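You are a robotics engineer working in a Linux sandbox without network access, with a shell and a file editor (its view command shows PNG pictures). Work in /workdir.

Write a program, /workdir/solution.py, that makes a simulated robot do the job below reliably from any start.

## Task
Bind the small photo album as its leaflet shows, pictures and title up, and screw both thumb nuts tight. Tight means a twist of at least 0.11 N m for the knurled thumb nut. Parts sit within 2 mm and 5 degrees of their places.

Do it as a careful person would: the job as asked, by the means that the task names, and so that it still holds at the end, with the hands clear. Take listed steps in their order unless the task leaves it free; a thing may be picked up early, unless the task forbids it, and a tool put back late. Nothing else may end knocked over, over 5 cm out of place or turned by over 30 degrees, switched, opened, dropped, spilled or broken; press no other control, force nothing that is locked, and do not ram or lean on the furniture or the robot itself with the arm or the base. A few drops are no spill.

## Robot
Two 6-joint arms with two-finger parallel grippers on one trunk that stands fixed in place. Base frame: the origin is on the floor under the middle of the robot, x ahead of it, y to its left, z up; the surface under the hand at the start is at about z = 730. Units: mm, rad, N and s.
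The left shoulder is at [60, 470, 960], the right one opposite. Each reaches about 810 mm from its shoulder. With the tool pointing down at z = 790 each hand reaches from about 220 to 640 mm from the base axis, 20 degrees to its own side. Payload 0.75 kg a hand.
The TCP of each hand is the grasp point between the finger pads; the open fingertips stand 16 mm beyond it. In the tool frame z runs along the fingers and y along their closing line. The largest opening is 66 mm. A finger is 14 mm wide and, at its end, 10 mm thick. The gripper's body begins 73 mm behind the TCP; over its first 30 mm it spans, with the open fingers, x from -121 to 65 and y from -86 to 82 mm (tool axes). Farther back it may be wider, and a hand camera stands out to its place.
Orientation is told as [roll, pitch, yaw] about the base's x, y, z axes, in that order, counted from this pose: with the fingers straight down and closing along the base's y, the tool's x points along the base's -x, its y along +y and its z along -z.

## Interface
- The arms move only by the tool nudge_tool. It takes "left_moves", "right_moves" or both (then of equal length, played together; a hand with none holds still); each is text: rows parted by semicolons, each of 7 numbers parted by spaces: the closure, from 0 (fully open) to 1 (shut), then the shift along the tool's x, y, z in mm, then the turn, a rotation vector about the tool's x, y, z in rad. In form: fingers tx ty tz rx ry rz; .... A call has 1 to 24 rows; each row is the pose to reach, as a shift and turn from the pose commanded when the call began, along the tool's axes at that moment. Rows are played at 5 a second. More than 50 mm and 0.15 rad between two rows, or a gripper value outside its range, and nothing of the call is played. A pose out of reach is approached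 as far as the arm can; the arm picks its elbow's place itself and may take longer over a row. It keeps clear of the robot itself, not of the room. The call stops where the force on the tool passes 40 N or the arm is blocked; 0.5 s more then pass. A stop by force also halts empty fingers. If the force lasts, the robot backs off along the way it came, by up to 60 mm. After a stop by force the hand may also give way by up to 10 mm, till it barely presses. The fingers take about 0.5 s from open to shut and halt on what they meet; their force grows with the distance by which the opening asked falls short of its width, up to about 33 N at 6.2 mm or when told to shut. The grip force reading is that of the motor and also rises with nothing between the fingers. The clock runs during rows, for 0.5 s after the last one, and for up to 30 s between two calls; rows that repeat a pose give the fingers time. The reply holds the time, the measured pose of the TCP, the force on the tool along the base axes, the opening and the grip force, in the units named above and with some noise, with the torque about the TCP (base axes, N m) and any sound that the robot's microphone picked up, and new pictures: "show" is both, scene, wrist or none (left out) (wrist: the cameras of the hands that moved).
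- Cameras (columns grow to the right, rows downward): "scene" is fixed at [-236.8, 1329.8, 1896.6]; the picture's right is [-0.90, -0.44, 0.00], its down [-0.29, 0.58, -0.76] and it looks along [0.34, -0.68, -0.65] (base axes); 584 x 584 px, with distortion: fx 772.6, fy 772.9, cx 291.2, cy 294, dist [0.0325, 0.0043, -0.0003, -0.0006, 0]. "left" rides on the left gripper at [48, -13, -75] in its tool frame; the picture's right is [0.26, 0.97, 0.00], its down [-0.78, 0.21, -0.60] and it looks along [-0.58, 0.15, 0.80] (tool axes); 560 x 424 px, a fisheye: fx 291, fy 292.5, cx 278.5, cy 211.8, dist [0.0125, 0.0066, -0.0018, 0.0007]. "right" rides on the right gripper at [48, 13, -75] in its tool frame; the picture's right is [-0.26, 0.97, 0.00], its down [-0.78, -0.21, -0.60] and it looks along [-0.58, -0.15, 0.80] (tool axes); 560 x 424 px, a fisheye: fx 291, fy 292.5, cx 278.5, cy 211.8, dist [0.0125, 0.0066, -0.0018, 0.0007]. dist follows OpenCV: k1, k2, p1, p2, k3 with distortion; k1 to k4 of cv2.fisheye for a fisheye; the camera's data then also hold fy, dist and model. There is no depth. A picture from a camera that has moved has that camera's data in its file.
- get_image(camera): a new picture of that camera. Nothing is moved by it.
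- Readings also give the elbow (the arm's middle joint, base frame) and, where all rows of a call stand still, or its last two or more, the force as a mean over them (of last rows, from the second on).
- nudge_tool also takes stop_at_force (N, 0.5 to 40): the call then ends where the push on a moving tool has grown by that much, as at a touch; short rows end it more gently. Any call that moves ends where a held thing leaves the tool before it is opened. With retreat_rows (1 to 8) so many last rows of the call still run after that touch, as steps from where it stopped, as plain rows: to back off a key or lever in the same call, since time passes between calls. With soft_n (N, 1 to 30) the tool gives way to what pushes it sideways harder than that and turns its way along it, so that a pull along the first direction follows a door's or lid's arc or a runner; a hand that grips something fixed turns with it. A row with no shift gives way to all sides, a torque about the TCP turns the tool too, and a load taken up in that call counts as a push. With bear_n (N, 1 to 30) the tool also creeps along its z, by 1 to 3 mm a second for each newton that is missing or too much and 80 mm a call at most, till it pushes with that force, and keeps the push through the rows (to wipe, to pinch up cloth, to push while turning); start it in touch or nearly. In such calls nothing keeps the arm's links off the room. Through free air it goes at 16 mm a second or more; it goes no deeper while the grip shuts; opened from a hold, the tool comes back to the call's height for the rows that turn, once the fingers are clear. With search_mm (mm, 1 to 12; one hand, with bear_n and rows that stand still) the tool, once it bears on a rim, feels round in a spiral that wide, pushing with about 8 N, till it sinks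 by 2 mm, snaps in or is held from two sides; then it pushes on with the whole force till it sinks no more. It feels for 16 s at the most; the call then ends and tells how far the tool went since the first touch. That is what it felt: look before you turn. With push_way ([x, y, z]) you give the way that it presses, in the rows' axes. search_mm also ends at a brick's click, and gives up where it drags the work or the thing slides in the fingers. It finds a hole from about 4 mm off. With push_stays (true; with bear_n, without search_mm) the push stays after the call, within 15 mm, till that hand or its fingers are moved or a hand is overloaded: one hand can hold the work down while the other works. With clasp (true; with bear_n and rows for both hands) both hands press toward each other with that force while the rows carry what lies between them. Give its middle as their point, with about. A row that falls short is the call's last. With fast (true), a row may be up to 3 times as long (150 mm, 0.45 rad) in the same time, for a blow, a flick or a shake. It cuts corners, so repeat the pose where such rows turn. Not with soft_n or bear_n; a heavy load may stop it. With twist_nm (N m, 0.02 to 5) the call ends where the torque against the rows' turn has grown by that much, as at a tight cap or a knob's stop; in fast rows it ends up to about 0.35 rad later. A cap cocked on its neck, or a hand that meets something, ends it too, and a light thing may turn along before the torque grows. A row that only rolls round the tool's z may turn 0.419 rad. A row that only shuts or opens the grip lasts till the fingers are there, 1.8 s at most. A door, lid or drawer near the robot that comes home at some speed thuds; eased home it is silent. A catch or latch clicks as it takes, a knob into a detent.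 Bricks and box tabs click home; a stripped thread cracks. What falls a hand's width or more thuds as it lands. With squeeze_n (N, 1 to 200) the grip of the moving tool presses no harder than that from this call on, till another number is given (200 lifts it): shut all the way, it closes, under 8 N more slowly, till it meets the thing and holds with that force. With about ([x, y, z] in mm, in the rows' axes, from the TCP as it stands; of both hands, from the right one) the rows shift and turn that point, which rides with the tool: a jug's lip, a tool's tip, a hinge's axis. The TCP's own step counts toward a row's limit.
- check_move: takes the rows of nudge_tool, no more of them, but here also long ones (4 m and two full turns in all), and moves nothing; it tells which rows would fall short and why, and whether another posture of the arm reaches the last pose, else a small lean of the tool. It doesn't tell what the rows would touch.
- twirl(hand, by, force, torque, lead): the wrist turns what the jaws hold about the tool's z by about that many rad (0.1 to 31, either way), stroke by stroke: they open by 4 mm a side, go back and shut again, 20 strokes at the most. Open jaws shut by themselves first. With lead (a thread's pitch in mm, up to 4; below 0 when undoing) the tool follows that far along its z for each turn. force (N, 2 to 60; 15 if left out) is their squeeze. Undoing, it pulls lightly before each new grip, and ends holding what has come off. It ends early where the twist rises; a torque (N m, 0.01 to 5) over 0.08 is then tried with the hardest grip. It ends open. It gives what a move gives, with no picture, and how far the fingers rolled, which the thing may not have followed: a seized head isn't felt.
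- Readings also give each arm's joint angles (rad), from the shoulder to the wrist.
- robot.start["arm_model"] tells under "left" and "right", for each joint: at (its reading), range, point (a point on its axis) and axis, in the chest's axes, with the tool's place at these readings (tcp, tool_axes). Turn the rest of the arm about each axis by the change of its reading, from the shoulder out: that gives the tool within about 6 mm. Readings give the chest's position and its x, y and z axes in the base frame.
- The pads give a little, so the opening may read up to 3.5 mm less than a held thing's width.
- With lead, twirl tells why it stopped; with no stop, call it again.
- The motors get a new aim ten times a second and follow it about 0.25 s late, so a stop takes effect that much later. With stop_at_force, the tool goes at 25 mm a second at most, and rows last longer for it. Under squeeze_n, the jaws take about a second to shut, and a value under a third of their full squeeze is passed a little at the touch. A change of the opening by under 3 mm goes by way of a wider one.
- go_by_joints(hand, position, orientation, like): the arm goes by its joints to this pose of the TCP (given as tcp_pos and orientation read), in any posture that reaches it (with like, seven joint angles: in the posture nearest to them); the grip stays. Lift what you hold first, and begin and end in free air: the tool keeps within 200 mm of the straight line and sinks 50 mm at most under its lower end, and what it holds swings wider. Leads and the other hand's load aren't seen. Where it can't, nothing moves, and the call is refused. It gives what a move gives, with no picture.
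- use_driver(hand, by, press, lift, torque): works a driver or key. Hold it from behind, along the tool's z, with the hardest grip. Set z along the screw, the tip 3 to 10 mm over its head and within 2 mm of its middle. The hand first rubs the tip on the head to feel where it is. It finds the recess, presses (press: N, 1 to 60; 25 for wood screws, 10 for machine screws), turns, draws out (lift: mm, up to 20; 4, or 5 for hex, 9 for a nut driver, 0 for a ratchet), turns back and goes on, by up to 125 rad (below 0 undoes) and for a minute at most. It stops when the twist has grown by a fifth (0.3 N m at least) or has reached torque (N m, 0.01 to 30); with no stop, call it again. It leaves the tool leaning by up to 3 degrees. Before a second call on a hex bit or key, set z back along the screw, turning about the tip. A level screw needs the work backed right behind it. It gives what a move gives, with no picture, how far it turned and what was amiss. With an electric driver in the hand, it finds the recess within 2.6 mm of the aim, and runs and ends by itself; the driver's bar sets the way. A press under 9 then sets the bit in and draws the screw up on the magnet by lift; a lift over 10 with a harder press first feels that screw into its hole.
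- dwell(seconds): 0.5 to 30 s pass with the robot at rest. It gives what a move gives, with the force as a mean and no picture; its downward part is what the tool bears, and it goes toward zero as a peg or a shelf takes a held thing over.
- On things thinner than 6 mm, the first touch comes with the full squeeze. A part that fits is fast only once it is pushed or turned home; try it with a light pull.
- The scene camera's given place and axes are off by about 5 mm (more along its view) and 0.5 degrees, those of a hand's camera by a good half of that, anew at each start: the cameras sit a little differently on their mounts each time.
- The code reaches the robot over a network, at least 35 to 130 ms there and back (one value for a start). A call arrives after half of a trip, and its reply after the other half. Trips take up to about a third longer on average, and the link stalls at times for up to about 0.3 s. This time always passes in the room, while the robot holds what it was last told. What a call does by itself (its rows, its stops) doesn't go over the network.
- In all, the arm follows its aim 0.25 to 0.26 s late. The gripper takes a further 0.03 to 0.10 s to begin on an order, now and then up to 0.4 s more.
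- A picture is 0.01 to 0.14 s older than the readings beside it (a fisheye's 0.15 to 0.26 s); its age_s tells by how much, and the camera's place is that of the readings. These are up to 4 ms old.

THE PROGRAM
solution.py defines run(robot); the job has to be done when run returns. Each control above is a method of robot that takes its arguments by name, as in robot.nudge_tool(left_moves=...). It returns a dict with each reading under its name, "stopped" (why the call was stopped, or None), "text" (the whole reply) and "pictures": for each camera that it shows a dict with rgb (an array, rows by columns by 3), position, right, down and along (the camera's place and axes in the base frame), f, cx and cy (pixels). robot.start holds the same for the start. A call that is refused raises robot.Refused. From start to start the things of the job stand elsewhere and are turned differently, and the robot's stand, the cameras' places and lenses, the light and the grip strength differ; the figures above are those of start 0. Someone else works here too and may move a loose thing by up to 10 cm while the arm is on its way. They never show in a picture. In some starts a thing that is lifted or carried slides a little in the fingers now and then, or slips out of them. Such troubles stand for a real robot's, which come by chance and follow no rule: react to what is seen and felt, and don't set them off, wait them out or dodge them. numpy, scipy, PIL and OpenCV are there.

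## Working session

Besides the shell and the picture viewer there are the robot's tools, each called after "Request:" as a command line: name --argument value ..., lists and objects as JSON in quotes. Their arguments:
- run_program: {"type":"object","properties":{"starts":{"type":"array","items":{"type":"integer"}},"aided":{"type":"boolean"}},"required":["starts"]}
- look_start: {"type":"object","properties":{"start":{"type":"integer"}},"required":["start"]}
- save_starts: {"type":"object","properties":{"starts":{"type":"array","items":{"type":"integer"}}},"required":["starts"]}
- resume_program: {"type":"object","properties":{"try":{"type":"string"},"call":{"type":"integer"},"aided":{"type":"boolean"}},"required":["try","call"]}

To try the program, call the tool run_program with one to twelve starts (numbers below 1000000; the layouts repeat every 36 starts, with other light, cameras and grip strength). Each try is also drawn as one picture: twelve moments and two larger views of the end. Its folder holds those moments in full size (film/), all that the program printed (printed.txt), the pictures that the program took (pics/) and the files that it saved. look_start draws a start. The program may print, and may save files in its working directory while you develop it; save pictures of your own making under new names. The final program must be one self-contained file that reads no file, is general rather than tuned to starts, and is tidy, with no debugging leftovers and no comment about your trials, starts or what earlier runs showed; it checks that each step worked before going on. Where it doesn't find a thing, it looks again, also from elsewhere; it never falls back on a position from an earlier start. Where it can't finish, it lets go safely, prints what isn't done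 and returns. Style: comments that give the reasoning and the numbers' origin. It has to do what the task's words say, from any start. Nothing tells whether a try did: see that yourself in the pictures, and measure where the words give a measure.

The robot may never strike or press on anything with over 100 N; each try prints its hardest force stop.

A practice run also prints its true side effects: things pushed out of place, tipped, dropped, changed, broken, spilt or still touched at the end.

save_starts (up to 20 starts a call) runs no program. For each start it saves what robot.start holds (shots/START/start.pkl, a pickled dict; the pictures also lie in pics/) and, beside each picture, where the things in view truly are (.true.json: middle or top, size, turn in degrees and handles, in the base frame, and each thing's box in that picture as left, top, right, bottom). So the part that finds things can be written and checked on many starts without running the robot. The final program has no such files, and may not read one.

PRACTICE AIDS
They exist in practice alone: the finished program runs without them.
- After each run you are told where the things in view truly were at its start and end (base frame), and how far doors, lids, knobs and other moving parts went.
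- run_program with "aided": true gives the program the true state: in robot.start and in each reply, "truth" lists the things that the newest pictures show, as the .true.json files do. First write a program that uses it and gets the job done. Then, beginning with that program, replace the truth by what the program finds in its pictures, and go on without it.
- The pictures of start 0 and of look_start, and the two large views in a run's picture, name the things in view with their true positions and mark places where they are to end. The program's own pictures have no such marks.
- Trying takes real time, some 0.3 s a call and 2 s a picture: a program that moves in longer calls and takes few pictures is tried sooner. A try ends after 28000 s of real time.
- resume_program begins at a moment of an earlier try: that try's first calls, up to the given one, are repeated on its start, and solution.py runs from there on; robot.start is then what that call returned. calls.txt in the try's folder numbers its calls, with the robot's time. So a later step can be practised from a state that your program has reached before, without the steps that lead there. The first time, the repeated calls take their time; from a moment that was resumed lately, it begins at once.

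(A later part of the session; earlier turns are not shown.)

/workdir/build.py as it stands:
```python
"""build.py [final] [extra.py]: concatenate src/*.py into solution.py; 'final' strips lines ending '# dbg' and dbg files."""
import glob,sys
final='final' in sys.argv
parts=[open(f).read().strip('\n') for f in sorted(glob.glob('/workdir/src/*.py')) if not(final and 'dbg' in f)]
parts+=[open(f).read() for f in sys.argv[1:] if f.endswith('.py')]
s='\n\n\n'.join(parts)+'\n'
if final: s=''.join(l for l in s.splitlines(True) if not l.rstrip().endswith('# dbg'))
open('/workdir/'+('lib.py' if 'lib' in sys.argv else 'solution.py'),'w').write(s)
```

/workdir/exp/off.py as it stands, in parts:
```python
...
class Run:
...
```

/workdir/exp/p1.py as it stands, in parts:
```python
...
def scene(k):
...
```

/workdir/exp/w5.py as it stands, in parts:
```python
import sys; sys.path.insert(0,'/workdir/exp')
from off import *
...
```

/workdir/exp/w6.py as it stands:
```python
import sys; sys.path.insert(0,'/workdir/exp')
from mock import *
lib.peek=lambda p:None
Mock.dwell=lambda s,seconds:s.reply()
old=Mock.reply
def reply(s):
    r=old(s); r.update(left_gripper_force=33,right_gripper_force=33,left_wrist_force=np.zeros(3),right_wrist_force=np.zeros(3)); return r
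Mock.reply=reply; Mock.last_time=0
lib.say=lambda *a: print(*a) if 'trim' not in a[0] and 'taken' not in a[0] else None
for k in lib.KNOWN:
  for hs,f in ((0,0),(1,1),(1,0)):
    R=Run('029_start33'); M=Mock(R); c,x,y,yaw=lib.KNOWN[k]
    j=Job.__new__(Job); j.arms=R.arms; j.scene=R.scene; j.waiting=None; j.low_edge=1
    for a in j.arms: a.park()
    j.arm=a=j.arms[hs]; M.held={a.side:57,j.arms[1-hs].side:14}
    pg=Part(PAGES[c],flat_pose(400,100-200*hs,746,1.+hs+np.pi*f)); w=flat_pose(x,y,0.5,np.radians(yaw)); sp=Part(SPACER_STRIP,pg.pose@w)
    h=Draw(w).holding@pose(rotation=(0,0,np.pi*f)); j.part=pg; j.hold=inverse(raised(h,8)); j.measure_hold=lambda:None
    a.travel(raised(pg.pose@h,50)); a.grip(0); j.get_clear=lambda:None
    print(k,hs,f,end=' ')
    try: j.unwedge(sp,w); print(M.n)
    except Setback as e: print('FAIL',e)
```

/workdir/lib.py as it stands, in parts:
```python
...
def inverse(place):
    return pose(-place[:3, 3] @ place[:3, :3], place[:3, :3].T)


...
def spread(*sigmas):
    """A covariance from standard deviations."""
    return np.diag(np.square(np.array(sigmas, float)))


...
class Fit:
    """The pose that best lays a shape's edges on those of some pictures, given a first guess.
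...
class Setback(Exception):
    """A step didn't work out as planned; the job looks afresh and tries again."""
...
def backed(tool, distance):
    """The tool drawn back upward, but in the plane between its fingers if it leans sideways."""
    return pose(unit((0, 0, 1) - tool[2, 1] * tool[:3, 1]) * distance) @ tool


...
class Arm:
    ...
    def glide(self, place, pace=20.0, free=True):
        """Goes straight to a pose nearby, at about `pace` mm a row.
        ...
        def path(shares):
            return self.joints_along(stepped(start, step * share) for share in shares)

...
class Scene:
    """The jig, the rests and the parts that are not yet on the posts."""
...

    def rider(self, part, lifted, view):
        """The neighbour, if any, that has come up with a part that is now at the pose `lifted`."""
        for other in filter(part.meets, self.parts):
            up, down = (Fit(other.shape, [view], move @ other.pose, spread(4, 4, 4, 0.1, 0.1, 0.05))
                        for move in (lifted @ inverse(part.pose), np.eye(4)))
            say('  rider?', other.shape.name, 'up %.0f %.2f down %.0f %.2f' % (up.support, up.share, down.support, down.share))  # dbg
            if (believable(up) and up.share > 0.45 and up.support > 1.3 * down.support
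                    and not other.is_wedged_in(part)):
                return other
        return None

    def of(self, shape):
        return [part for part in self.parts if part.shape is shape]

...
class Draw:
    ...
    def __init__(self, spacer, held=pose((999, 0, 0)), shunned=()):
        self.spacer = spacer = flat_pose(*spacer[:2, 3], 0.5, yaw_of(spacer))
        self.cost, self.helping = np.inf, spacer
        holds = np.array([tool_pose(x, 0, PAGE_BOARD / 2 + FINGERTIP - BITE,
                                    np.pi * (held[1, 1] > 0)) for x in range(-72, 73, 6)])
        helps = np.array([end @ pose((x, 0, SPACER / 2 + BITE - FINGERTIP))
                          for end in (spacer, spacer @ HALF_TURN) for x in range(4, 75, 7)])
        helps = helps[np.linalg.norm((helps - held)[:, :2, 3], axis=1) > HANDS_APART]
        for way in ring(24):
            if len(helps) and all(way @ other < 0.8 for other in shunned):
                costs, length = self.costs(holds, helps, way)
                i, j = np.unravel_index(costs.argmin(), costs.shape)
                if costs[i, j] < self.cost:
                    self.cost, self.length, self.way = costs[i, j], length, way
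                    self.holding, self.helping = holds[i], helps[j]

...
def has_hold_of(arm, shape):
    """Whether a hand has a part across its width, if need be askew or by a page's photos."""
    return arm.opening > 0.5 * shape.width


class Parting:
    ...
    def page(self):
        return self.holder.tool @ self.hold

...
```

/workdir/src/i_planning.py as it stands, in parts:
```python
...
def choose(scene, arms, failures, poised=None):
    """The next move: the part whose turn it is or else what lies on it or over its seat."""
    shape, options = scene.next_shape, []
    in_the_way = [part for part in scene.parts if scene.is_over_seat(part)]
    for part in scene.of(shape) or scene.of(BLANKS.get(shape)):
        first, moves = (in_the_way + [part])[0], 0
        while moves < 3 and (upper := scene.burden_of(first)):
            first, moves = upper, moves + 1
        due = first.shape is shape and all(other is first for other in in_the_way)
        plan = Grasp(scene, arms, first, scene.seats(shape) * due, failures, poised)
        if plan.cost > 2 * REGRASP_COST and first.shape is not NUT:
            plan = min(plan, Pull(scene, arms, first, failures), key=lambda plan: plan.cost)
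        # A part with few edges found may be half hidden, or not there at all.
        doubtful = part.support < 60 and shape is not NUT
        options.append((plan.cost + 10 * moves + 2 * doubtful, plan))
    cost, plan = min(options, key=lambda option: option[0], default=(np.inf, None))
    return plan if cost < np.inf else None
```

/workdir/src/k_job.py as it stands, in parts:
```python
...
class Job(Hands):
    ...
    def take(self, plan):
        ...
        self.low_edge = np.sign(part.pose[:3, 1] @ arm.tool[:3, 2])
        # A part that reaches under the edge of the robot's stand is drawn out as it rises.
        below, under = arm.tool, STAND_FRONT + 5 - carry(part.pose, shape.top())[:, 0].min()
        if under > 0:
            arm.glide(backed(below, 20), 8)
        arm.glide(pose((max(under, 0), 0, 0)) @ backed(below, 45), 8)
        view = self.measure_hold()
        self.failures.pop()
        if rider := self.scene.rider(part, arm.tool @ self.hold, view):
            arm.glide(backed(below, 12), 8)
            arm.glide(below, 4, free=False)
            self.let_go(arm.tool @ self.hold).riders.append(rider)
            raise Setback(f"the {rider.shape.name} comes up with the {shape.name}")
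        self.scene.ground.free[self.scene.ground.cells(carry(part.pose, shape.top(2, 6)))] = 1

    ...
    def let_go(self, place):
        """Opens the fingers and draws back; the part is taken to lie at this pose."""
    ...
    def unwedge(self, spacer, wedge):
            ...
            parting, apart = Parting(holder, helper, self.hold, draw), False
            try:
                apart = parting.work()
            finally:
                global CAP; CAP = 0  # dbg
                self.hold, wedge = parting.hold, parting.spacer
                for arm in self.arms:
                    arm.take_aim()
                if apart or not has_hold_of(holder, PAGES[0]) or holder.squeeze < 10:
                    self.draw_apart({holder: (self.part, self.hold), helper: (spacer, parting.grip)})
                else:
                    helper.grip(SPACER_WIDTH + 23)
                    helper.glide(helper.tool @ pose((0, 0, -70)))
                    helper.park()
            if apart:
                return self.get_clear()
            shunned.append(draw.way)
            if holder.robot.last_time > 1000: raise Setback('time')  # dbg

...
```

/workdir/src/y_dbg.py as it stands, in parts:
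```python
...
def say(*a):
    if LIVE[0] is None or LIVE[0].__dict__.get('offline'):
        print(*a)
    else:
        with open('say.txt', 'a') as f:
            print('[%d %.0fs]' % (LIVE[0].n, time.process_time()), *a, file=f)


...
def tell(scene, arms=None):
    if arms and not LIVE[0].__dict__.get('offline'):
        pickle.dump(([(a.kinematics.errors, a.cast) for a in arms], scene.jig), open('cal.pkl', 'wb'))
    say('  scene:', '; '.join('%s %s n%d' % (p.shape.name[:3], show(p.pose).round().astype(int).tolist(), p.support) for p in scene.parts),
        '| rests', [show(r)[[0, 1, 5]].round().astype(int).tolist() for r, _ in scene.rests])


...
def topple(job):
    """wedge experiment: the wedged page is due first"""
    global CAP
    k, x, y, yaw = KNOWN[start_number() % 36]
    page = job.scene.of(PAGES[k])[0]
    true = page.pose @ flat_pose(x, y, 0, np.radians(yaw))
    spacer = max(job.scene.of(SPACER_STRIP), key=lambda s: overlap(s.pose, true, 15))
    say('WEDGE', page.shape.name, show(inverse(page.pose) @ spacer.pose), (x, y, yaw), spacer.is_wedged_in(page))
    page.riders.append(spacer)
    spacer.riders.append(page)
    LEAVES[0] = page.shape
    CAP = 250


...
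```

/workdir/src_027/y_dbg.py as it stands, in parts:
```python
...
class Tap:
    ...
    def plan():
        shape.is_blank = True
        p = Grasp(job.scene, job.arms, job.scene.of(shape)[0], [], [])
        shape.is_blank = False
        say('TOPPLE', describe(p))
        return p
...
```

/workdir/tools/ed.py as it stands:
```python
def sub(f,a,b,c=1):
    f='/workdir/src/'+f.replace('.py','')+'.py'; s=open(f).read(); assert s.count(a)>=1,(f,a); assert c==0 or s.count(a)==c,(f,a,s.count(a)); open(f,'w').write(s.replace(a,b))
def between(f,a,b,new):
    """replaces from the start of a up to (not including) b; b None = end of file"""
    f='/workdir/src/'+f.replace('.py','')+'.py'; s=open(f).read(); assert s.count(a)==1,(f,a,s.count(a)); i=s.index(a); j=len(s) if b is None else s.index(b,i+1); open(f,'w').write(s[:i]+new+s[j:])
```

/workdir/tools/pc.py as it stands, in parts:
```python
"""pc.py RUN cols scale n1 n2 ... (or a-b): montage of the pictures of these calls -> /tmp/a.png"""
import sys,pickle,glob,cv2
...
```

```bash
cd /workdir; PYTHONPATH=tools python - <<'EOF'
from ed import *
sub('jj_parting', "    return arm.opening > 0.5 * shape.width", "    return arm.opening > 0.5 * shape.width and arm.squeeze > 10")
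sub('k_job', " or holder.squeeze < 10:", ":")
sub('jj_parting', "range(-72, 73, 6)", "range(-78, 79, 6)")
EOF
python build.py lib; cd exp; (time OMP_NUM_THREADS=1 timeout 550 python w6.py) 2>&1 | grep -v '^  pull' | cut -c1-190 | grep -v '^ *parting.*XXX' | awk '/^[0-9]+ [01] [01]/{print; next} /FAIL|Error|Traceback|real|File/{print}' | head -60
```

```text
19 0 0   parting [381.   -2.  926.5  90.   15.  180. ] [-68.   45.    0.5   0.   -0.  -70. ] way [-0.3  1.   0. ] 48 H [-12.   0.] B [-71.8  55.3]
19 1 1   parting [446.1   2.  976.4  90.  -60.    0. ] [-68.   45.    0.5   0.   -0.  -70. ] way [-0.3  1.   0. ] 48 H [-12.   0.] B [-71.8  55.3]
19 1 0   parting [478.2   2.  939.3  90.   -0.    0. ] [-68.   45.    0.5   0.   -0.  -70. ] way [-0.3  1.   0. ] 48 H [-12.   0.] B [-71.8  55.3]
20 0 0   parting [381.1  -2.  907.3 -90.  -15.   -0. ] [ 54.  -11.    0.5   0.   -0.  -63. ] way [ 1.  -0.3  0. ] 56 H [-12.   0.] B [ 74.9 -52. ]
20 1 1   parting [ 480.6    2.   948.6  -90.    30.  -180. ] [ 54.  -11.    0.5   0.   -0.  -63. ] way [ 1.  -0.3  0. ] 56 H [-12.   0.] B [ 74.9 -52. ]
20 1 0   parting [ 474.1    2.   961.   -90.    45.  -180. ] [ 54.  -11.    0.5   0.   -0.  -63. ] way [ 1.  -0.3  0. ] 56 H [-12.   0.] B [ 74.9 -52. ]
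24 0 0   parting [460.6  -2.  973.8  90.   45.  180. ] [59.   8.   0.5  0.  -0.  70. ] way [1.  0.3 0. ] 52 H [-12.   0.] B [74.7 51.2]
24 1 1   parting [376.7   2.  925.4  90.  -15.    0. ] [59.   8.   0.5  0.  -0.  70. ] way [1.  0.3 0. ] 52 H [-12.   0.] B [74.7 51.2]
24 1 0   parting [379.7   2.  911.8  90.  -30.    0. ] [59.   8.   0.5  0.  -0.  70. ] way [1.  0.3 0. ] 52 H [-12.   0.] B [74.7 51.2]
27 0 0   parting [499.2  -2.  950.  -90.  -15.   -0. ] [-51.   21.    0.5   0.   -0.   38. ] way [-1.  0.  0.] 28 H [18.  0.] B [-109.3  -24.6]
27 1 1   parting [ 360.     2.   912.7  -90.    15.  -180. ] [-51.   21.    0.5   0.   -0.   38. ] way [-1.  0.  0.] 28 H [18.  0.] B [-109.3  -24.6]
27 1 0   parting [357.9   2.  931.4 -90.   -0.  180. ] [-51.   21.    0.5   0.   -0.   38. ] way [-1.  0.  0.] 28 H [18.  0.] B [-109.3  -24.6]
28 0 0   parting [485.6  -2.  963.4 -90.  -45.   -0. ] [-11.  -56.    0.5   0.   -0.  -37. ] way [ 0.9 -0.5  0. ] 60 H [-78.   0.] B [  3.4 -66.8]
28 1 1   parting [398.5   2.  986.7 -90.  -75.  180. ] [-11.  -56.    0.5   0.   -0.  -37. ] way [ 0.9 -0.5  0. ] 60 H [-78.   0.] B [  3.4 -66.8]
28 1 0   parting [414.3   2.  992.9  45.  -90.   45. ] [-11.  -56.    0.5   0.   -0.  -37. ] way [ 0.9 -0.5  0. ] 60 H [-78.   0.] B [  3.4 -66.8]
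32 0 0   parting [412.8  -2.  978.3 -90.   75.    0. ] [  2.   41.    0.5   0.   -0.  -42. ] way [-0.7  0.7  0. ] 44 H [54.  0.] B [-21.8  62.4]
32 1 1   parting [390.9   2.  896.8  90.  -45.    0. ] [  2.   41.    0.5   0.   -0.  -42. ] way [-0.7  0.7  0. ] 44 H [54.  0.] B [-21.8  62.4]
32 1 0   parting [387.8   2.  959.1  90.   30.   -0. ] [  2.   41.    0.5   0.   -0.  -42. ] way [-0.7  0.7  0. ] 44 H [54.  0.] B [-21.8  62.4]
33 0 0   parting [416.3  -2.  895.3  90.   60.  180. ] [ 9.  73.   0.5  0.  -0.  54. ] way [0.7 0.7 0. ] 16 H [-54.   0.] B [11.4 76.2]
33 1 1   parting [435.5   2.  966.9  45.  -90.   45. ] [ 9.  73.   0.5  0.  -0.  54. ] way [0.7 0.7 0. ] 16 H [-54.   0.] B [11.4 76.2]
33 1 0   parting [467.1   2.  934.3  90.  -15.    0. ] [ 9.  73.   0.5  0.  -0.  54. ] way [0.7 0.7 0. ] 16 H [-54.   0.] B [11.4 76.2]
real	1m25.411s
```

```bash
cd /workdir; grep -h -c 'rider?' runs/0{26,29,32}_start*/say.txt | paste -sd' '; for d in runs/029_start{27,28,32,33} runs/032_start* runs/030_start*; do grep 'rider?' $d/say.txt | sed "s|^|${d#runs/} |" ; done | sed 's/rider?//; s/  */ /g' | awk '{s=$0; gsub(/ [0-9]+s\]/,"]",s); print s}' | paste - - | column -t -s$'\t' | head -60; cat exp/off.py
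```

```text
2 1 2 2 0 1 2 2 2 1 1 4 4 2 1 16 15 1 5 3 2 4 3 3 2 1 1 4 2 2 2 1 1 3 2 1
"""Offline views of a recorded run: R=Run('022_start6'); R.view(call); R.scene (after survey); R.arms"""
import sys,pickle,os,glob; sys.path.insert(0,'/workdir')
import lib
from lib import *
np.set_printoptions(precision=1,suppress=True,linewidth=200)
def load(d):
    out=[]
    with open(d+'/calls.pkl','rb') as f:
        while True:
            try: out.append(pickle.load(f))
            except EOFError: break
    return out
class Run:
    def __init__(s,name,fresh=False):
        s.d=d='/workdir/runs/'+name; s.C=load(d); s.start=s.C[0][3]; s.n=0; s.offline=True; s.Refused=RuntimeError
        files=sorted(glob.glob(d+'/pics/*.png'),key=lambda f:int(os.path.basename(f).split('_')[0])); files=[f for f in files if int(os.path.basename(f).split('_')[0])>0]
        s.file=dict(zip([c[0] for c in s.C[1:] if c[3]['pictures']],files))
        lib.LIVE[0]=s
        if os.path.exists(d+'/cal.pkl') and not fresh:
            s.arms=[Arm(s,h) for h in('left','right')]
            cal,jig=pickle.load(open(d+'/cal.pkl','rb'))
            for a,(e,c) in zip(s.arms,cal): a.kinematics.errors,a.cast=e,c
            s.scene=Scene(jig)
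        else:
            s.hands=Hands(s); s.arms=s.hands.arms; s.scene=s.hands.survey()
            pickle.dump(([(a.kinematics.errors,a.cast) for a in s.arms],s.scene.jig),open(d+'/cal.pkl','wb'))
    def reply(s,n):
        r=s.C[n][3]
        return dict(r,pictures={k:dict(p,rgb=cv2.imread(s.file[n])[...,::-1].copy()) for k,p in r['pictures'].items()})
    def nudge_tool(s,**a):
        if a.get('show'):
            s.n=min(n for n in s.file if n>s.last); s.last=s.n
        else: s.n=min(s.n+1,min(n for n in s.file if n>s.last)-1)
        return s.reply(s.n) if a.get('show') else s.C[s.n][3]
    last=0
    go_by_joints=nudge_tool
    def arm_at(s,n):
        a=s.C[n][2]; arm=s.arms[(a.get('hand') or ('left' if 'left_moves' in a else 'right'))=='right']; arm.read(s.C[n][3]); return arm
    def view(s,n):
        arm=s.arm_at(n); v=View(arm.kinematics,s.reply(n)['pictures'][arm.side],arm.joints,arm.opening); v.balance(arm.cast); v.number=n; return v
    def views(s,a,b): return [s.view(n) for n in s.file if a<=n<=b]bash: column: command not found
```

```bash
cd /workdir; cat src/e_fitting.py | sed -n 1,140p; sed -n 60,189p src/c_camera.py
```

```text
# ------------------------------------------------------------------ fitting a shape to pictures

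class Edges:
    """The places in one picture where a shape's edges may be, near where a pose puts them."""

    def __init__(self, view, shape, place, covariance):
        self.view = view
        points, outward, along, usable = shape.edges_from(carry(inverse(place), view.pose[:3, 3]))
        to_camera = inverse(view.pose) @ place
        pixels, beside, beyond = (view.lens(carry(to_camera, points + way))
                                  for way in (0, 0.1 * along, 0.1 * outward))
        normals = (beside - pixels)[:, ::-1] * (1, -1)
        normals *= (np.sign(((beyond - pixels) * normals).sum(1))
                    / (np.linalg.norm(normals, axis=1) + 1e-9))[:, None]
        usable &= sample(view.clear, pixels[None])[0] > 0
        self.index = np.flatnonzero(usable)
        self.points, self.normals = points[usable], normals[usable]
        self.reach = 2.0
        self.found, self.strength = np.zeros((2, len(self.points), 3))
        # How far each edge moves across its line with a step of the pose.
        steps = np.vstack([np.zeros(3), np.eye(3) * 0.01])[:, None]
        across = (view.lens(carry(to_camera, self.points + steps)) * self.normals).sum(2)
        shifts = (across[1:] - across[0]).T / 0.01
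        self.slopes = np.hstack([shifts, np.cross(self.points, shifts)])
        if usable.any():
            sigma = np.sqrt(((self.slopes @ covariance) * self.slopes).sum(1))
            self.search(shape, pixels[usable], shape.looks[usable], np.minimum(2 + 2.2 * sigma, 30))

    def search(self, shape, pixels, looks, reaches):
        """Keeps the three best edges on the line across each point."""
        self.reach = np.percentile(reaches, 80)
        offsets = np.arange(-np.ceil(reaches.max()) - 3, np.ceil(reaches.max()) + 3.1, 0.5)
        lines = pixels[:, None] + offsets[:, None] * self.normals[:, None]
        aside = 1.2 * self.normals[:, None, ::-1] * (1, -1)
        rgb, own = (sum(sample(image, lines + k * aside) for k in (-1, 0, 1)) / 3
                    for image in (self.view.rgb, self.view.colour(shape.colour)))
        rgb /= self.view.level

        def at(values, shift):
            return values[:, 6 + shift:len(offsets) - 6 + shift]

        red, green, blue = cv2.split(rgb)
        white, light = np.minimum(np.minimum(red, green), blue), (red + green + blue) / 3
        signal = np.choose(looks.astype(int)[:, None], [
            np.sqrt(sum((at(tone, 1) - at(tone, -1)) ** 2 for tone in (red, green, blue))),
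            2 * (at(white, 1) - at(white, -1)),
            2 * at(light, 0) - at(light, 3) - at(light, -3),
            (at(own, -2) - at(own, 2)) / 3])
        inside = np.maximum(at(own, -3), at(own, -5))
        ends = inside * (1 - np.minimum(at(own, 4), at(own, 6)))
        gate = np.choose(looks.astype(int)[:, None], [
            ends,
            np.clip((at(white, 3) - 0.9) / 0.3, 0, 1) * np.clip(3 * inside, 0.3, 1),
            np.minimum(at(own, 6), at(own, -6)) / 2 + 0.5,
            ends])
        clear = sample(self.view.clear, lines) > 0
        score = np.clip(signal / 0.12, 0, 1) * gate * at(clear, 2) * at(clear, -2)
        score *= np.abs(at(offsets[None], 0)) <= reaches[:, None]
        score = score[:, 1:-1] * ((signal[:, 1:-1] >= signal[:, :-2])
                                  & (signal[:, 1:-1] > signal[:, 2:]))
        best = np.argsort(-score, axis=1)[:, :3]
        self.strength = np.take_along_axis(score, best, 1)
        self.found = offsets[6] + 0.5 * peak_places(signal, best + 1)

    def match(self, step, scale):
        """After a step of the pose: for each point, the likeliest edge's distance and weight."""
        misses = self.found - (self.slopes @ step)[:, None]
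        weights = self.strength / (1 + (misses / scale) ** 2) ** 2
        rows, best = np.arange(len(misses)), weights.argmax(1)
        return misses[rows, best], weights[rows, best]


class Fit:
    """The pose that best lays a shape's edges on those of some pictures, given a first guess.

    `support` counts the edge points that were found and `share` is their part of those in view.
    Steps and covariances are along the part's own axes.
    """

    def __init__(self, shape, views, guess, covariance):
        self.shape, self.views, self.pose = shape, views, guess
        prior, doubt = np.linalg.inv(covariance), covariance
        for done in (1, 2, 3):
            self.edges = [Edges(view, shape, self.pose, doubt) for view in views]
            gone, step = step_between(guess, self.pose), np.zeros(6)
            # Far edges count at first; then the scale narrows to a pixel.
            for scale in np.geomspace(max(e.reach for e in self.edges) * 0.8, 1.2, 7):
                self.information, pull = np.zeros((6, 6)), np.zeros(6)
                for edges in self.edges:
                    misses, weights = edges.match(step, scale)
                    weighted = edges.slopes.T * weights / max(scale / 2, 1) ** 2
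                    self.information += weighted @ edges.slopes
                    pull += weighted @ misses
                self.covariance = np.linalg.inv(self.information + prior)
                step = step + self.covariance @ (pull - prior @ (gone + step))
            self.pose = stepped(self.pose, step)
            self.weights = [edges.match(step, 1.8)[1] for edges in self.edges]
            self.support = sum(weights.sum() for weights in self.weights)
            self.share = self.support / max(1, sum(map(len, self.weights)))
            if self.share < 0.15:
                break
            doubt = 2 * self.covariance + covariance * 0.1 ** done

    def share_of(self, chosen):
        """The share that was found of some of the shape's points, and how many were in view."""
        weights = np.concatenate([w[chosen[e.index]] for w, e in zip(self.weights, self.edges)])
        return weights.sum() / max(1, len(weights)), len(weights)


class Plan:
    """A picture redrawn as seen from straight above, on a level plane, 2 mm to a cell."""

    CELL = 2.0

    def __init__(self, view, height):
        eye = view.pose[:3, 3]
        reach = 1.6 * (eye[2] - height)     # to about 60 degrees off the plumb line
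        span = np.arange(-reach, reach, self.CELL)
        self.view, self.spots = view, grid(span + eye[0], span + eye[1], height)
        self.pixels = np.float32(view.pixels(self.spots))
        self.seen = np.float32(sample(view.clear, self.pixels) > 0)
        self.bare = self.colour("bare")

    def colour(self, name):
        return sample(self.view.colour(name), self.pixels) * self.seen

    def bars(self, colour, width, most):
        """Poses of the likeliest bars of this colour and width and of the leaves' length.

        Bare table counts against a bar; what is hidden or covered by other parts counts neither
        way, and the same colour beside or beyond it counts against it.
        """
        own = self.colour(colour)
        layers = np.dstack([own - self.bare, own])
        steps = (5.0, 2.0 if width < 30 else 3.0)
        size = (round(LENGTH / steps[0]) | 1, round(width / steps[1]) - 1 | 1)
        peaks = []
        marked = cv2.blur(own, (5, 5)) > 0.7
        for turned, place_of in turned_maps(layers, marked, self.spots, steps, (26, 8), 5):
            fill, near, far = (box_sum(turned[..., k], (size[0] + 2 * a, size[1] + 2 * b))
    def __init__(self, kinematics, picture, joints, opening):
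        self.kinematics, self.joints, self.opening = kinematics, joints, opening
        self.picture = picture["rgb"]
        self.focal = np.array([picture["f"], picture["fy"]])
        self.centre = np.array([picture["cx"], picture["cy"]])
        self.distortion = np.array(picture["dist"])
        self.chroma, self.level, self.sightings = None, 100.0, {}
        self.refresh()

    def refresh(self):
        """Works out again what depends on the arm's errors."""
        self.tool = self.kinematics.true_pose(self.joints)
        self.pose = self.tool @ self.kinematics.mount()
        self.clear = self.clear_of_hand()

    @property
    @functools.lru_cache(maxsize=6)
    def rgb(self):
        return cv2.GaussianBlur(self.picture.astype(np.float32), (0, 0), 0.7)

    def lens(self, points):
        """Pixels of points that are given in the camera's axes."""
        radius = np.hypot(points[..., 0], points[..., 1]) + 1e-9
        angle = np.minimum(np.arctan2(radius, points[..., 2]), 1.4)
        (k1, k2, k3, k4), square = self.distortion, angle * angle
        bent = angle * (1 + square * (k1 + square * (k2 + square * (k3 + square * k4))))
        return points[..., :2] * (bent / radius)[..., None] * self.focal + self.centre

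    def pixels(self, points):
        return self.lens(carry(inverse(self.pose), points))

    def clear_of_hand(self):
        """1 where the picture shows the room, 0 at the fingers and the lens's dark corners."""
        height, width = self.picture.shape[:2]
        clear = np.zeros((height, width), np.uint8)
        cv2.circle(clear, (width // 2, height // 2), 305, 1, -1)
        clear[:2] = clear[-45:] = clear[:, :2] = clear[:, -2:] = 0
        from_tool = inverse(self.kinematics.mount())
        for side in (1, -1):
            near, up_near, far, up_far = finger_outline(self.opening, side)
            inner = side * self.opening / 2
            blade = [corner + up * rise for rise in (0, 15, 30, 45, 60, 80)
                     for corner, up in ((near, up_near), (far, up_far))]
            blade += [near + (0.05 * rise, side * 0.56 * rise, -rise) for rise in (30, 60)]
            bracket = [(x, inner + side * y, z) for x in (-5, 19) for y in (12, 46)
                       for z in (-27, -70)]
            for solid in (blade, bracket):
                outline = cv2.convexHull(np.int32(self.lens(carry(from_tool, solid)).round()))
                cv2.fillConvexPoly(clear, outline, 0)
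                cv2.polylines(clear, [outline], True, 0, 3)
        return clear

    def balance(self, cast):
        """Takes the camera's colour cast out, and gauges the exposure by the wood in view."""
        rgb = self.rgb
        steps = np.uint16(np.clip((chroma_of(rgb) - np.float32(cast)) * 100 + 128.5, 0, 255))
        self.chroma = steps[..., 0] + 256 * steps[..., 1]       # an index into the colour table
        light, clear = rgb @ np.full(3, 1 / 3, np.float32), self.clear > 0
        wood = np.r_[light[clear & (self.colour("table") > 0.6)],
                     light[clear & (self.colour("pine") > 0.6)] / 1.3]
        self.level = np.median(wood) if len(wood) > 2000 else 100.0

    def colour(self, name):
        """For each pixel, how likely it is to show this material."""
        like = COLOUR_TABLE[name].take(self.chroma)
        if name == "grey":
            like *= np.clip((1.0 - self.rgb[..., 1] / self.level) / 0.25, 0, 1)
        if name == "brass":     # a lamp's reflection in it is overexposed
            red, green, blue = cv2.split(self.picture)
            like[(red > 245) & (green > 215) & (blue < 225)] = 1
        return like


def colour_cast(views):
    """A camera's colour cast: how far the commonest wood-like colour is from the table's."""
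    chroma = np.vstack([chroma_of(view.rgb)[::4, ::4][view.clear[::4, ::4] > 0] for view in views])
    middle = TABLE_COLOUR
    for radius in (0.2, 0.15, 0.1, 0.07, 0.07, 0.07):
        middle = chroma[np.linalg.norm(chroma - middle, axis=1) < radius].mean(0)
    return middle - TABLE_COLOUR


def calibrate_mount(views):
    """Finds the camera's place on the tool from the open fingers' outline.

    The fingers stay put in the pictures while the room changes, so the pictures' mean shows them
    dark on an even ground. Returns the mount's six errors and their information matrix.
    """
    view, kinematics = views[0], views[0].kinematics
    mean = cv2.GaussianBlur(np.mean([v.picture.mean(2) for v in views], 0), (0, 0), 0.7)
    points, along = [], []
    for side in (1, -1):
        near, up_near, far, up_far = finger_outline(FULL_OPENING, side)
        for start, way, steps in ((far, up_far, np.linspace(3, 22, 14)),
                                  (near, up_near, np.linspace(3, 22, 14)),
                                  (near, far - near, (0.3, 0.5, 0.7))):
            points += [start + way * step for step in steps]
            along += [way * (side if way is up_near else -side)] * len(steps)
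    points, along = np.array(points), np.array(along)

    def shown(mount_errors, spots):
        return view.lens(carry(inverse(kinematics.mount(np.r_[np.zeros(10), mount_errors])), spots))

    errors, prior = np.zeros(6), np.diag(ERROR_SIGMA[10:] ** -2.0)
    for reach in (24, 16, 10, 5, 3, 3):
        pixels = shown(errors, points)
        outward = (shown(errors, points + 0.01 * along) - pixels)[:, ::-1] * (1, -1)
        outward /= np.linalg.norm(outward, axis=1, keepdims=True)
        offsets = np.arange(-reach - 1, reach + 1.1, 0.5)
        light = sample(np.float32(mean), pixels[:, None] + offsets[:, None] * outward[:, None])
        rise = light[:, 2:] - light[:, :-2]
        edge = offsets[1:-1][0] + 0.5 * peak_places(rise, np.argmax(rise[:, 1:-1], 1) + 1)
        slopes = np.column_stack([((shown(errors + d, points) - pixels) * outward).sum(1) / 1e-4
                                  for d in np.eye(6) * 1e-4])
        step = np.zeros(6)
        for _ in range(4):
            weight = 3 / (1 + ((edge - slopes @ step) / max(0.5, reach / 4)) ** 2)
            information = slopes.T @ (slopes * weight[:, None]) + prior
            step = np.linalg.solve(information, slopes.T @ (weight * edge) - prior @ errors)
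        errors += step
    return errors, information


def peak_places(curves, peaks):
    """Where the curves (rows) peak, between their samples, given one inner sample for each."""
    rows = np.arange(len(curves)).reshape((-1,) + (1,) * (peaks.ndim - 1))
    before, top, after = (curves[rows, peaks + k] for k in (-1, 0, 1))
    return peaks + np.clip(0.5 * (before - after) / np.minimum(before - 2 * top + after, -1e-6),
                           -0.5, 0.5)
```

```bash
cd /workdir; for d in runs/029_start{27,28,33} runs/032_start* ; do grep -B0 'rider?' $d/say.txt | sed "s|^|${d#runs/} |" ; done | sed 's/rider?//; s/  */ /g; s/_start/:/; s/ [0-9]*s\]/]/' | paste - - - | head -40; ls runs/032_start163/pics | wc -l; ls runs/029_start33/pics | wc -l; df -h /workdir | tail -1
```

```text
029:27 [71] blue page up 5 0.09 down 2 0.02	029:27 --	029:27 [158] blue page up 38 0.66 down 4 0.05
029:27 --	029:27 [195] spacer up 6 0.09 down 52 0.55	029:27 [195] spacer up 29 0.26 down 54 0.47
029:27 [195] spacer up 27 0.57 down 0 0.00	029:27 --	029:27 [227] blue page up 34 0.69 down 4 0.05
029:27 --	029:27 [284] blue page up 33 0.68 down 3 0.03	029:27 --
029:27 [317] spacer up 43 0.79 down 22 0.40	029:27 --	029:27 [347] blue page up 32 0.67 down 9 0.10
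029:27 --	029:27 [409] blue page up 36 0.65 down 6 0.08	029:27 --
029:27 [470] blue page up 37 0.65 down 5 0.06	029:27 --	029:27 [501] spacer up 14 0.13 down 65 0.57
029:27 [501] spacer up 25 0.67 down 0 0.01	029:27 [501] spacer up 8 0.11 down 37 0.44	029:27 [501] yellow page up 1 0.04 down 39 0.57
029:27 --	029:27 [614] blue page up 58 0.77 down 28 0.29	029:28 [268] spacer up 48 0.55 down 0 0.00
029:28 --	029:28 [382] yellow page up 7 0.22 down 4 0.06	029:28 --
029:28 [423] spacer up 44 0.52 down 0 0.00	029:28 --	029:28 [454] yellow page up 29 0.70 down 11 0.14
029:28 --	029:28 [486] yellow page up 25 0.69 down 11 0.14	029:28 --
029:28 [518] yellow page up 24 0.67 down 7 0.10	029:28 --	029:28 [602] spacer up 41 0.48 down 0 0.00
029:28 --	029:28 [639] yellow page up 26 0.73 down 16 0.21	029:28 --
029:28 [671] yellow page up 27 0.74 down 17 0.22	029:28 --	029:28 [716] yellow page up 27 0.78 down 15 0.19
029:28 --	029:28 [747] yellow page up 23 0.69 down 15 0.20	029:28 --
029:28 [829] spacer up 46 0.53 down 0 0.00	029:28 --	029:28 [860] yellow page up 25 0.68 down 6 0.08
029:28 --	029:28 [890] yellow page up 27 0.70 down 12 0.16	029:28 --
029:28 [923] yellow page up 31 0.76 down 6 0.07	029:33 [252] yellow page up 66 0.76 down 10 0.11	029:33 --
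029:33 [285] spacer up 23 0.51 down 0 0.00	029:33 [285] spacer up 5 0.08 down 15 0.21	029:33 --
029:33 [486] front cover up 1 0.03 down 14 0.43	032:163 [77] spacer up 46 0.50 down 22 0.21	032:163 --
032:163 [115] spacer up 26 0.32 down 16 0.14	032:164 [69] spacer up 27 0.47 down 0 0.00	032:168 [122] spacer up 38 0.60 down 11 0.17
032:171 [71] spacer up 8 0.11 down 25 0.40	032:171 [71] spacer up 7 0.09 down 15 0.21	032:171 [71] spacer up 29 0.38 down 0 0.00
032:171 --	032:171 [117] blue page up 4 0.08 down 46 0.52	032:172 [71] spacer up 47 0.51 down 0 0.00
032:172 [71] spacer up 0 0.00 down 0 0.00	032:176 [73] spacer up 9 0.10 down 51 0.49	032:176 [73] spacer up 36 0.48 down 0 0.00
032:177 [77] spacer up 22 0.52 down 1 0.02	032:177 [77] spacer up 0 0.00 down 24 0.25	032:200 [78] spacer up 26 0.45 down 0 0.00
032:204 [119] spacer up 12 0.37 down 0 0.00	032:207 [73] spacer up 16 0.21 down 46 0.62	032:207 [73] spacer up 30 0.42 down 0 0.00
032:207 [73] spacer up 6 0.08 down 29 0.28	032:208 [79] spacer up 42 0.50 down 0 0.00	032:208 [79] spacer up 0 0.00 down 0 0.00
032:212 [115] spacer up 42 0.77 down 28 0.37		
74
388
/dev/vda        252G  4.1G   78G   6% /
```

```bash
cd /workdir; for d in runs/030_start* runs/028_start*; do grep  'rider?' $d/say.txt | sed "s|^|${d#runs/} |" ; done | sed 's/rider?//; s/  */ /g; s/_start/:/; s/ [0-9]*s\]/]/' | awk '$(NF-3)<0.33 && $NF<0.1' | paste - - -; cd exp; cat > v9.py <<'EOF'
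import sys; sys.path.insert(0,'/workdir/exp')
from off import *
out=[]
for a in sys.argv[1:]:
    r,n=a.split(':'); R=Run(r); im=cv2.imread(R.file[int(n)]); cv2.putText(im,a,(5,20),0,0.6,(0,255,255),2); out.append(im)
while len(out)%3: out.append(out[0]*0)
cv2.imwrite('/tmp/a.png',np.vstack([np.hstack(out[i:i+3]) for i in range(0,len(out),3)]))
EOF
python v9.py 029_start27:71 029_start28:382 029_start33:285 029_start27:195 029_start28:268 032_start204:119
```

```text
028:19 [78] spacer up 9 0.14 down 2 0.03	028:55 [89] spacer up 9 0.14 down 1 0.02	028:91 [79] spacer up 7 0.12 down 1 0.01
028:91 [112] yellow page up 0 0.00 down 0 0.00	028:91 [151] yellow page up 3 0.10 down 0 0.00	028:96 [104] spacer up 10 0.32 down 0 0.00
```

View /tmp/a.png

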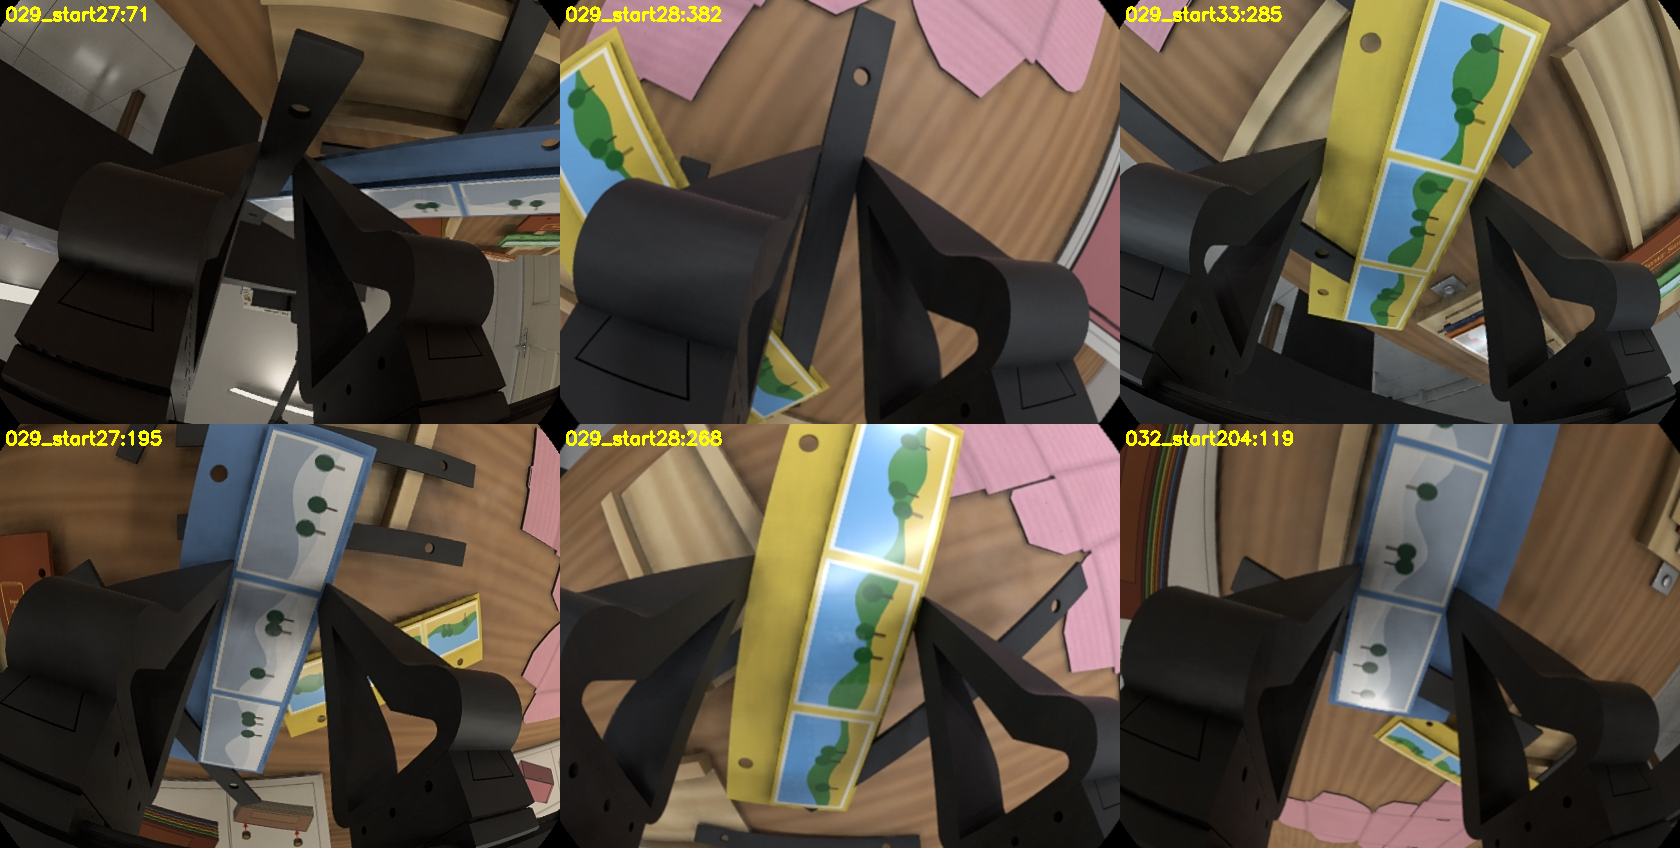

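```bash
cd /workdir; PYTHONPATH=tools python - <<'EOF'
from ed import *
between('h_scene', "    def rider(self, part, lifted, view):", "    def of(self, shape):", '''    def rises(self, part, lifted, view):
        """For each neighbour of a part that is now at the pose `lifted`: 1 if it has come up too,
        -1 if it has stayed down, and 0 if the picture doesn't tell."""
        rises, doubt = {}, spread(4, 4, 4, 0.1, 0.1, 0.05)
        for other in filter(part.meets, self.parts):
            up, down = (Fit(other.shape, [view], move @ other.pose, doubt)
                        for move in (lifted @ inverse(part.pose), np.eye(4)))
            say('  rider?', other.shape.name, 'up %.0f %.2f down %.0f %.2f' % (up.support, up.share, down.support, down.share))  # dbg
            # The fingers hide much of it, and chance edges make up a share of about 0.1.
            rises[other] = sum(sign for sign, fit, rival in ((1, up, down), (-1, down, up))
                               if fit.support > 6 and fit.share > max(0.2, 1.7 * rival.share))
        return rises

''')
sub('k_job', '''        if rider := self.scene.rider(part, arm.tool @ self.hold, view):
            arm.glide(backed(below, 12), 8)
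            arm.glide(below, 4, free=False)
            self.let_go(arm.tool @ self.hold).riders.append(rider)
            raise Setback(f"the {rider.shape.name} comes up with the {shape.name}")
''', '''        for other, rise in self.scene.rises(part, arm.tool @ self.hold, view).items():
            if other is plan.wedge and rise < 0:
                plan.wedge = None
            elif other is not plan.wedge and rise > 0:
                arm.glide(backed(below, 12), 8)
                arm.glide(below, 4, free=False)
                self.let_go(arm.tool @ self.hold).riders.append(other)
                raise Setback(f"the {other.shape.name} comes up with the {shape.name}")
        part.riders.clear()
''')
sub('i_planning', '''        options.append((plan.cost + 10 * moves + 2 * doubtful, plan))''',
'''        touching = any(map(part.meets, scene.parts))    # and so perhaps stuck
        options.append((plan.cost + 10 * moves + 2 * doubtful + 3 * touching, plan))''')
sub('y_dbg', '''    page.riders.append(spacer)
    spacer.riders.append(page)
''', '')
sub('y_dbg', "CAP = 250", "CAP = 330")
sub('k_job', "last_time > 1000", "last_time > 1150")
EOF
python build.py; python build.py lib
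```

```text
(no output)
```

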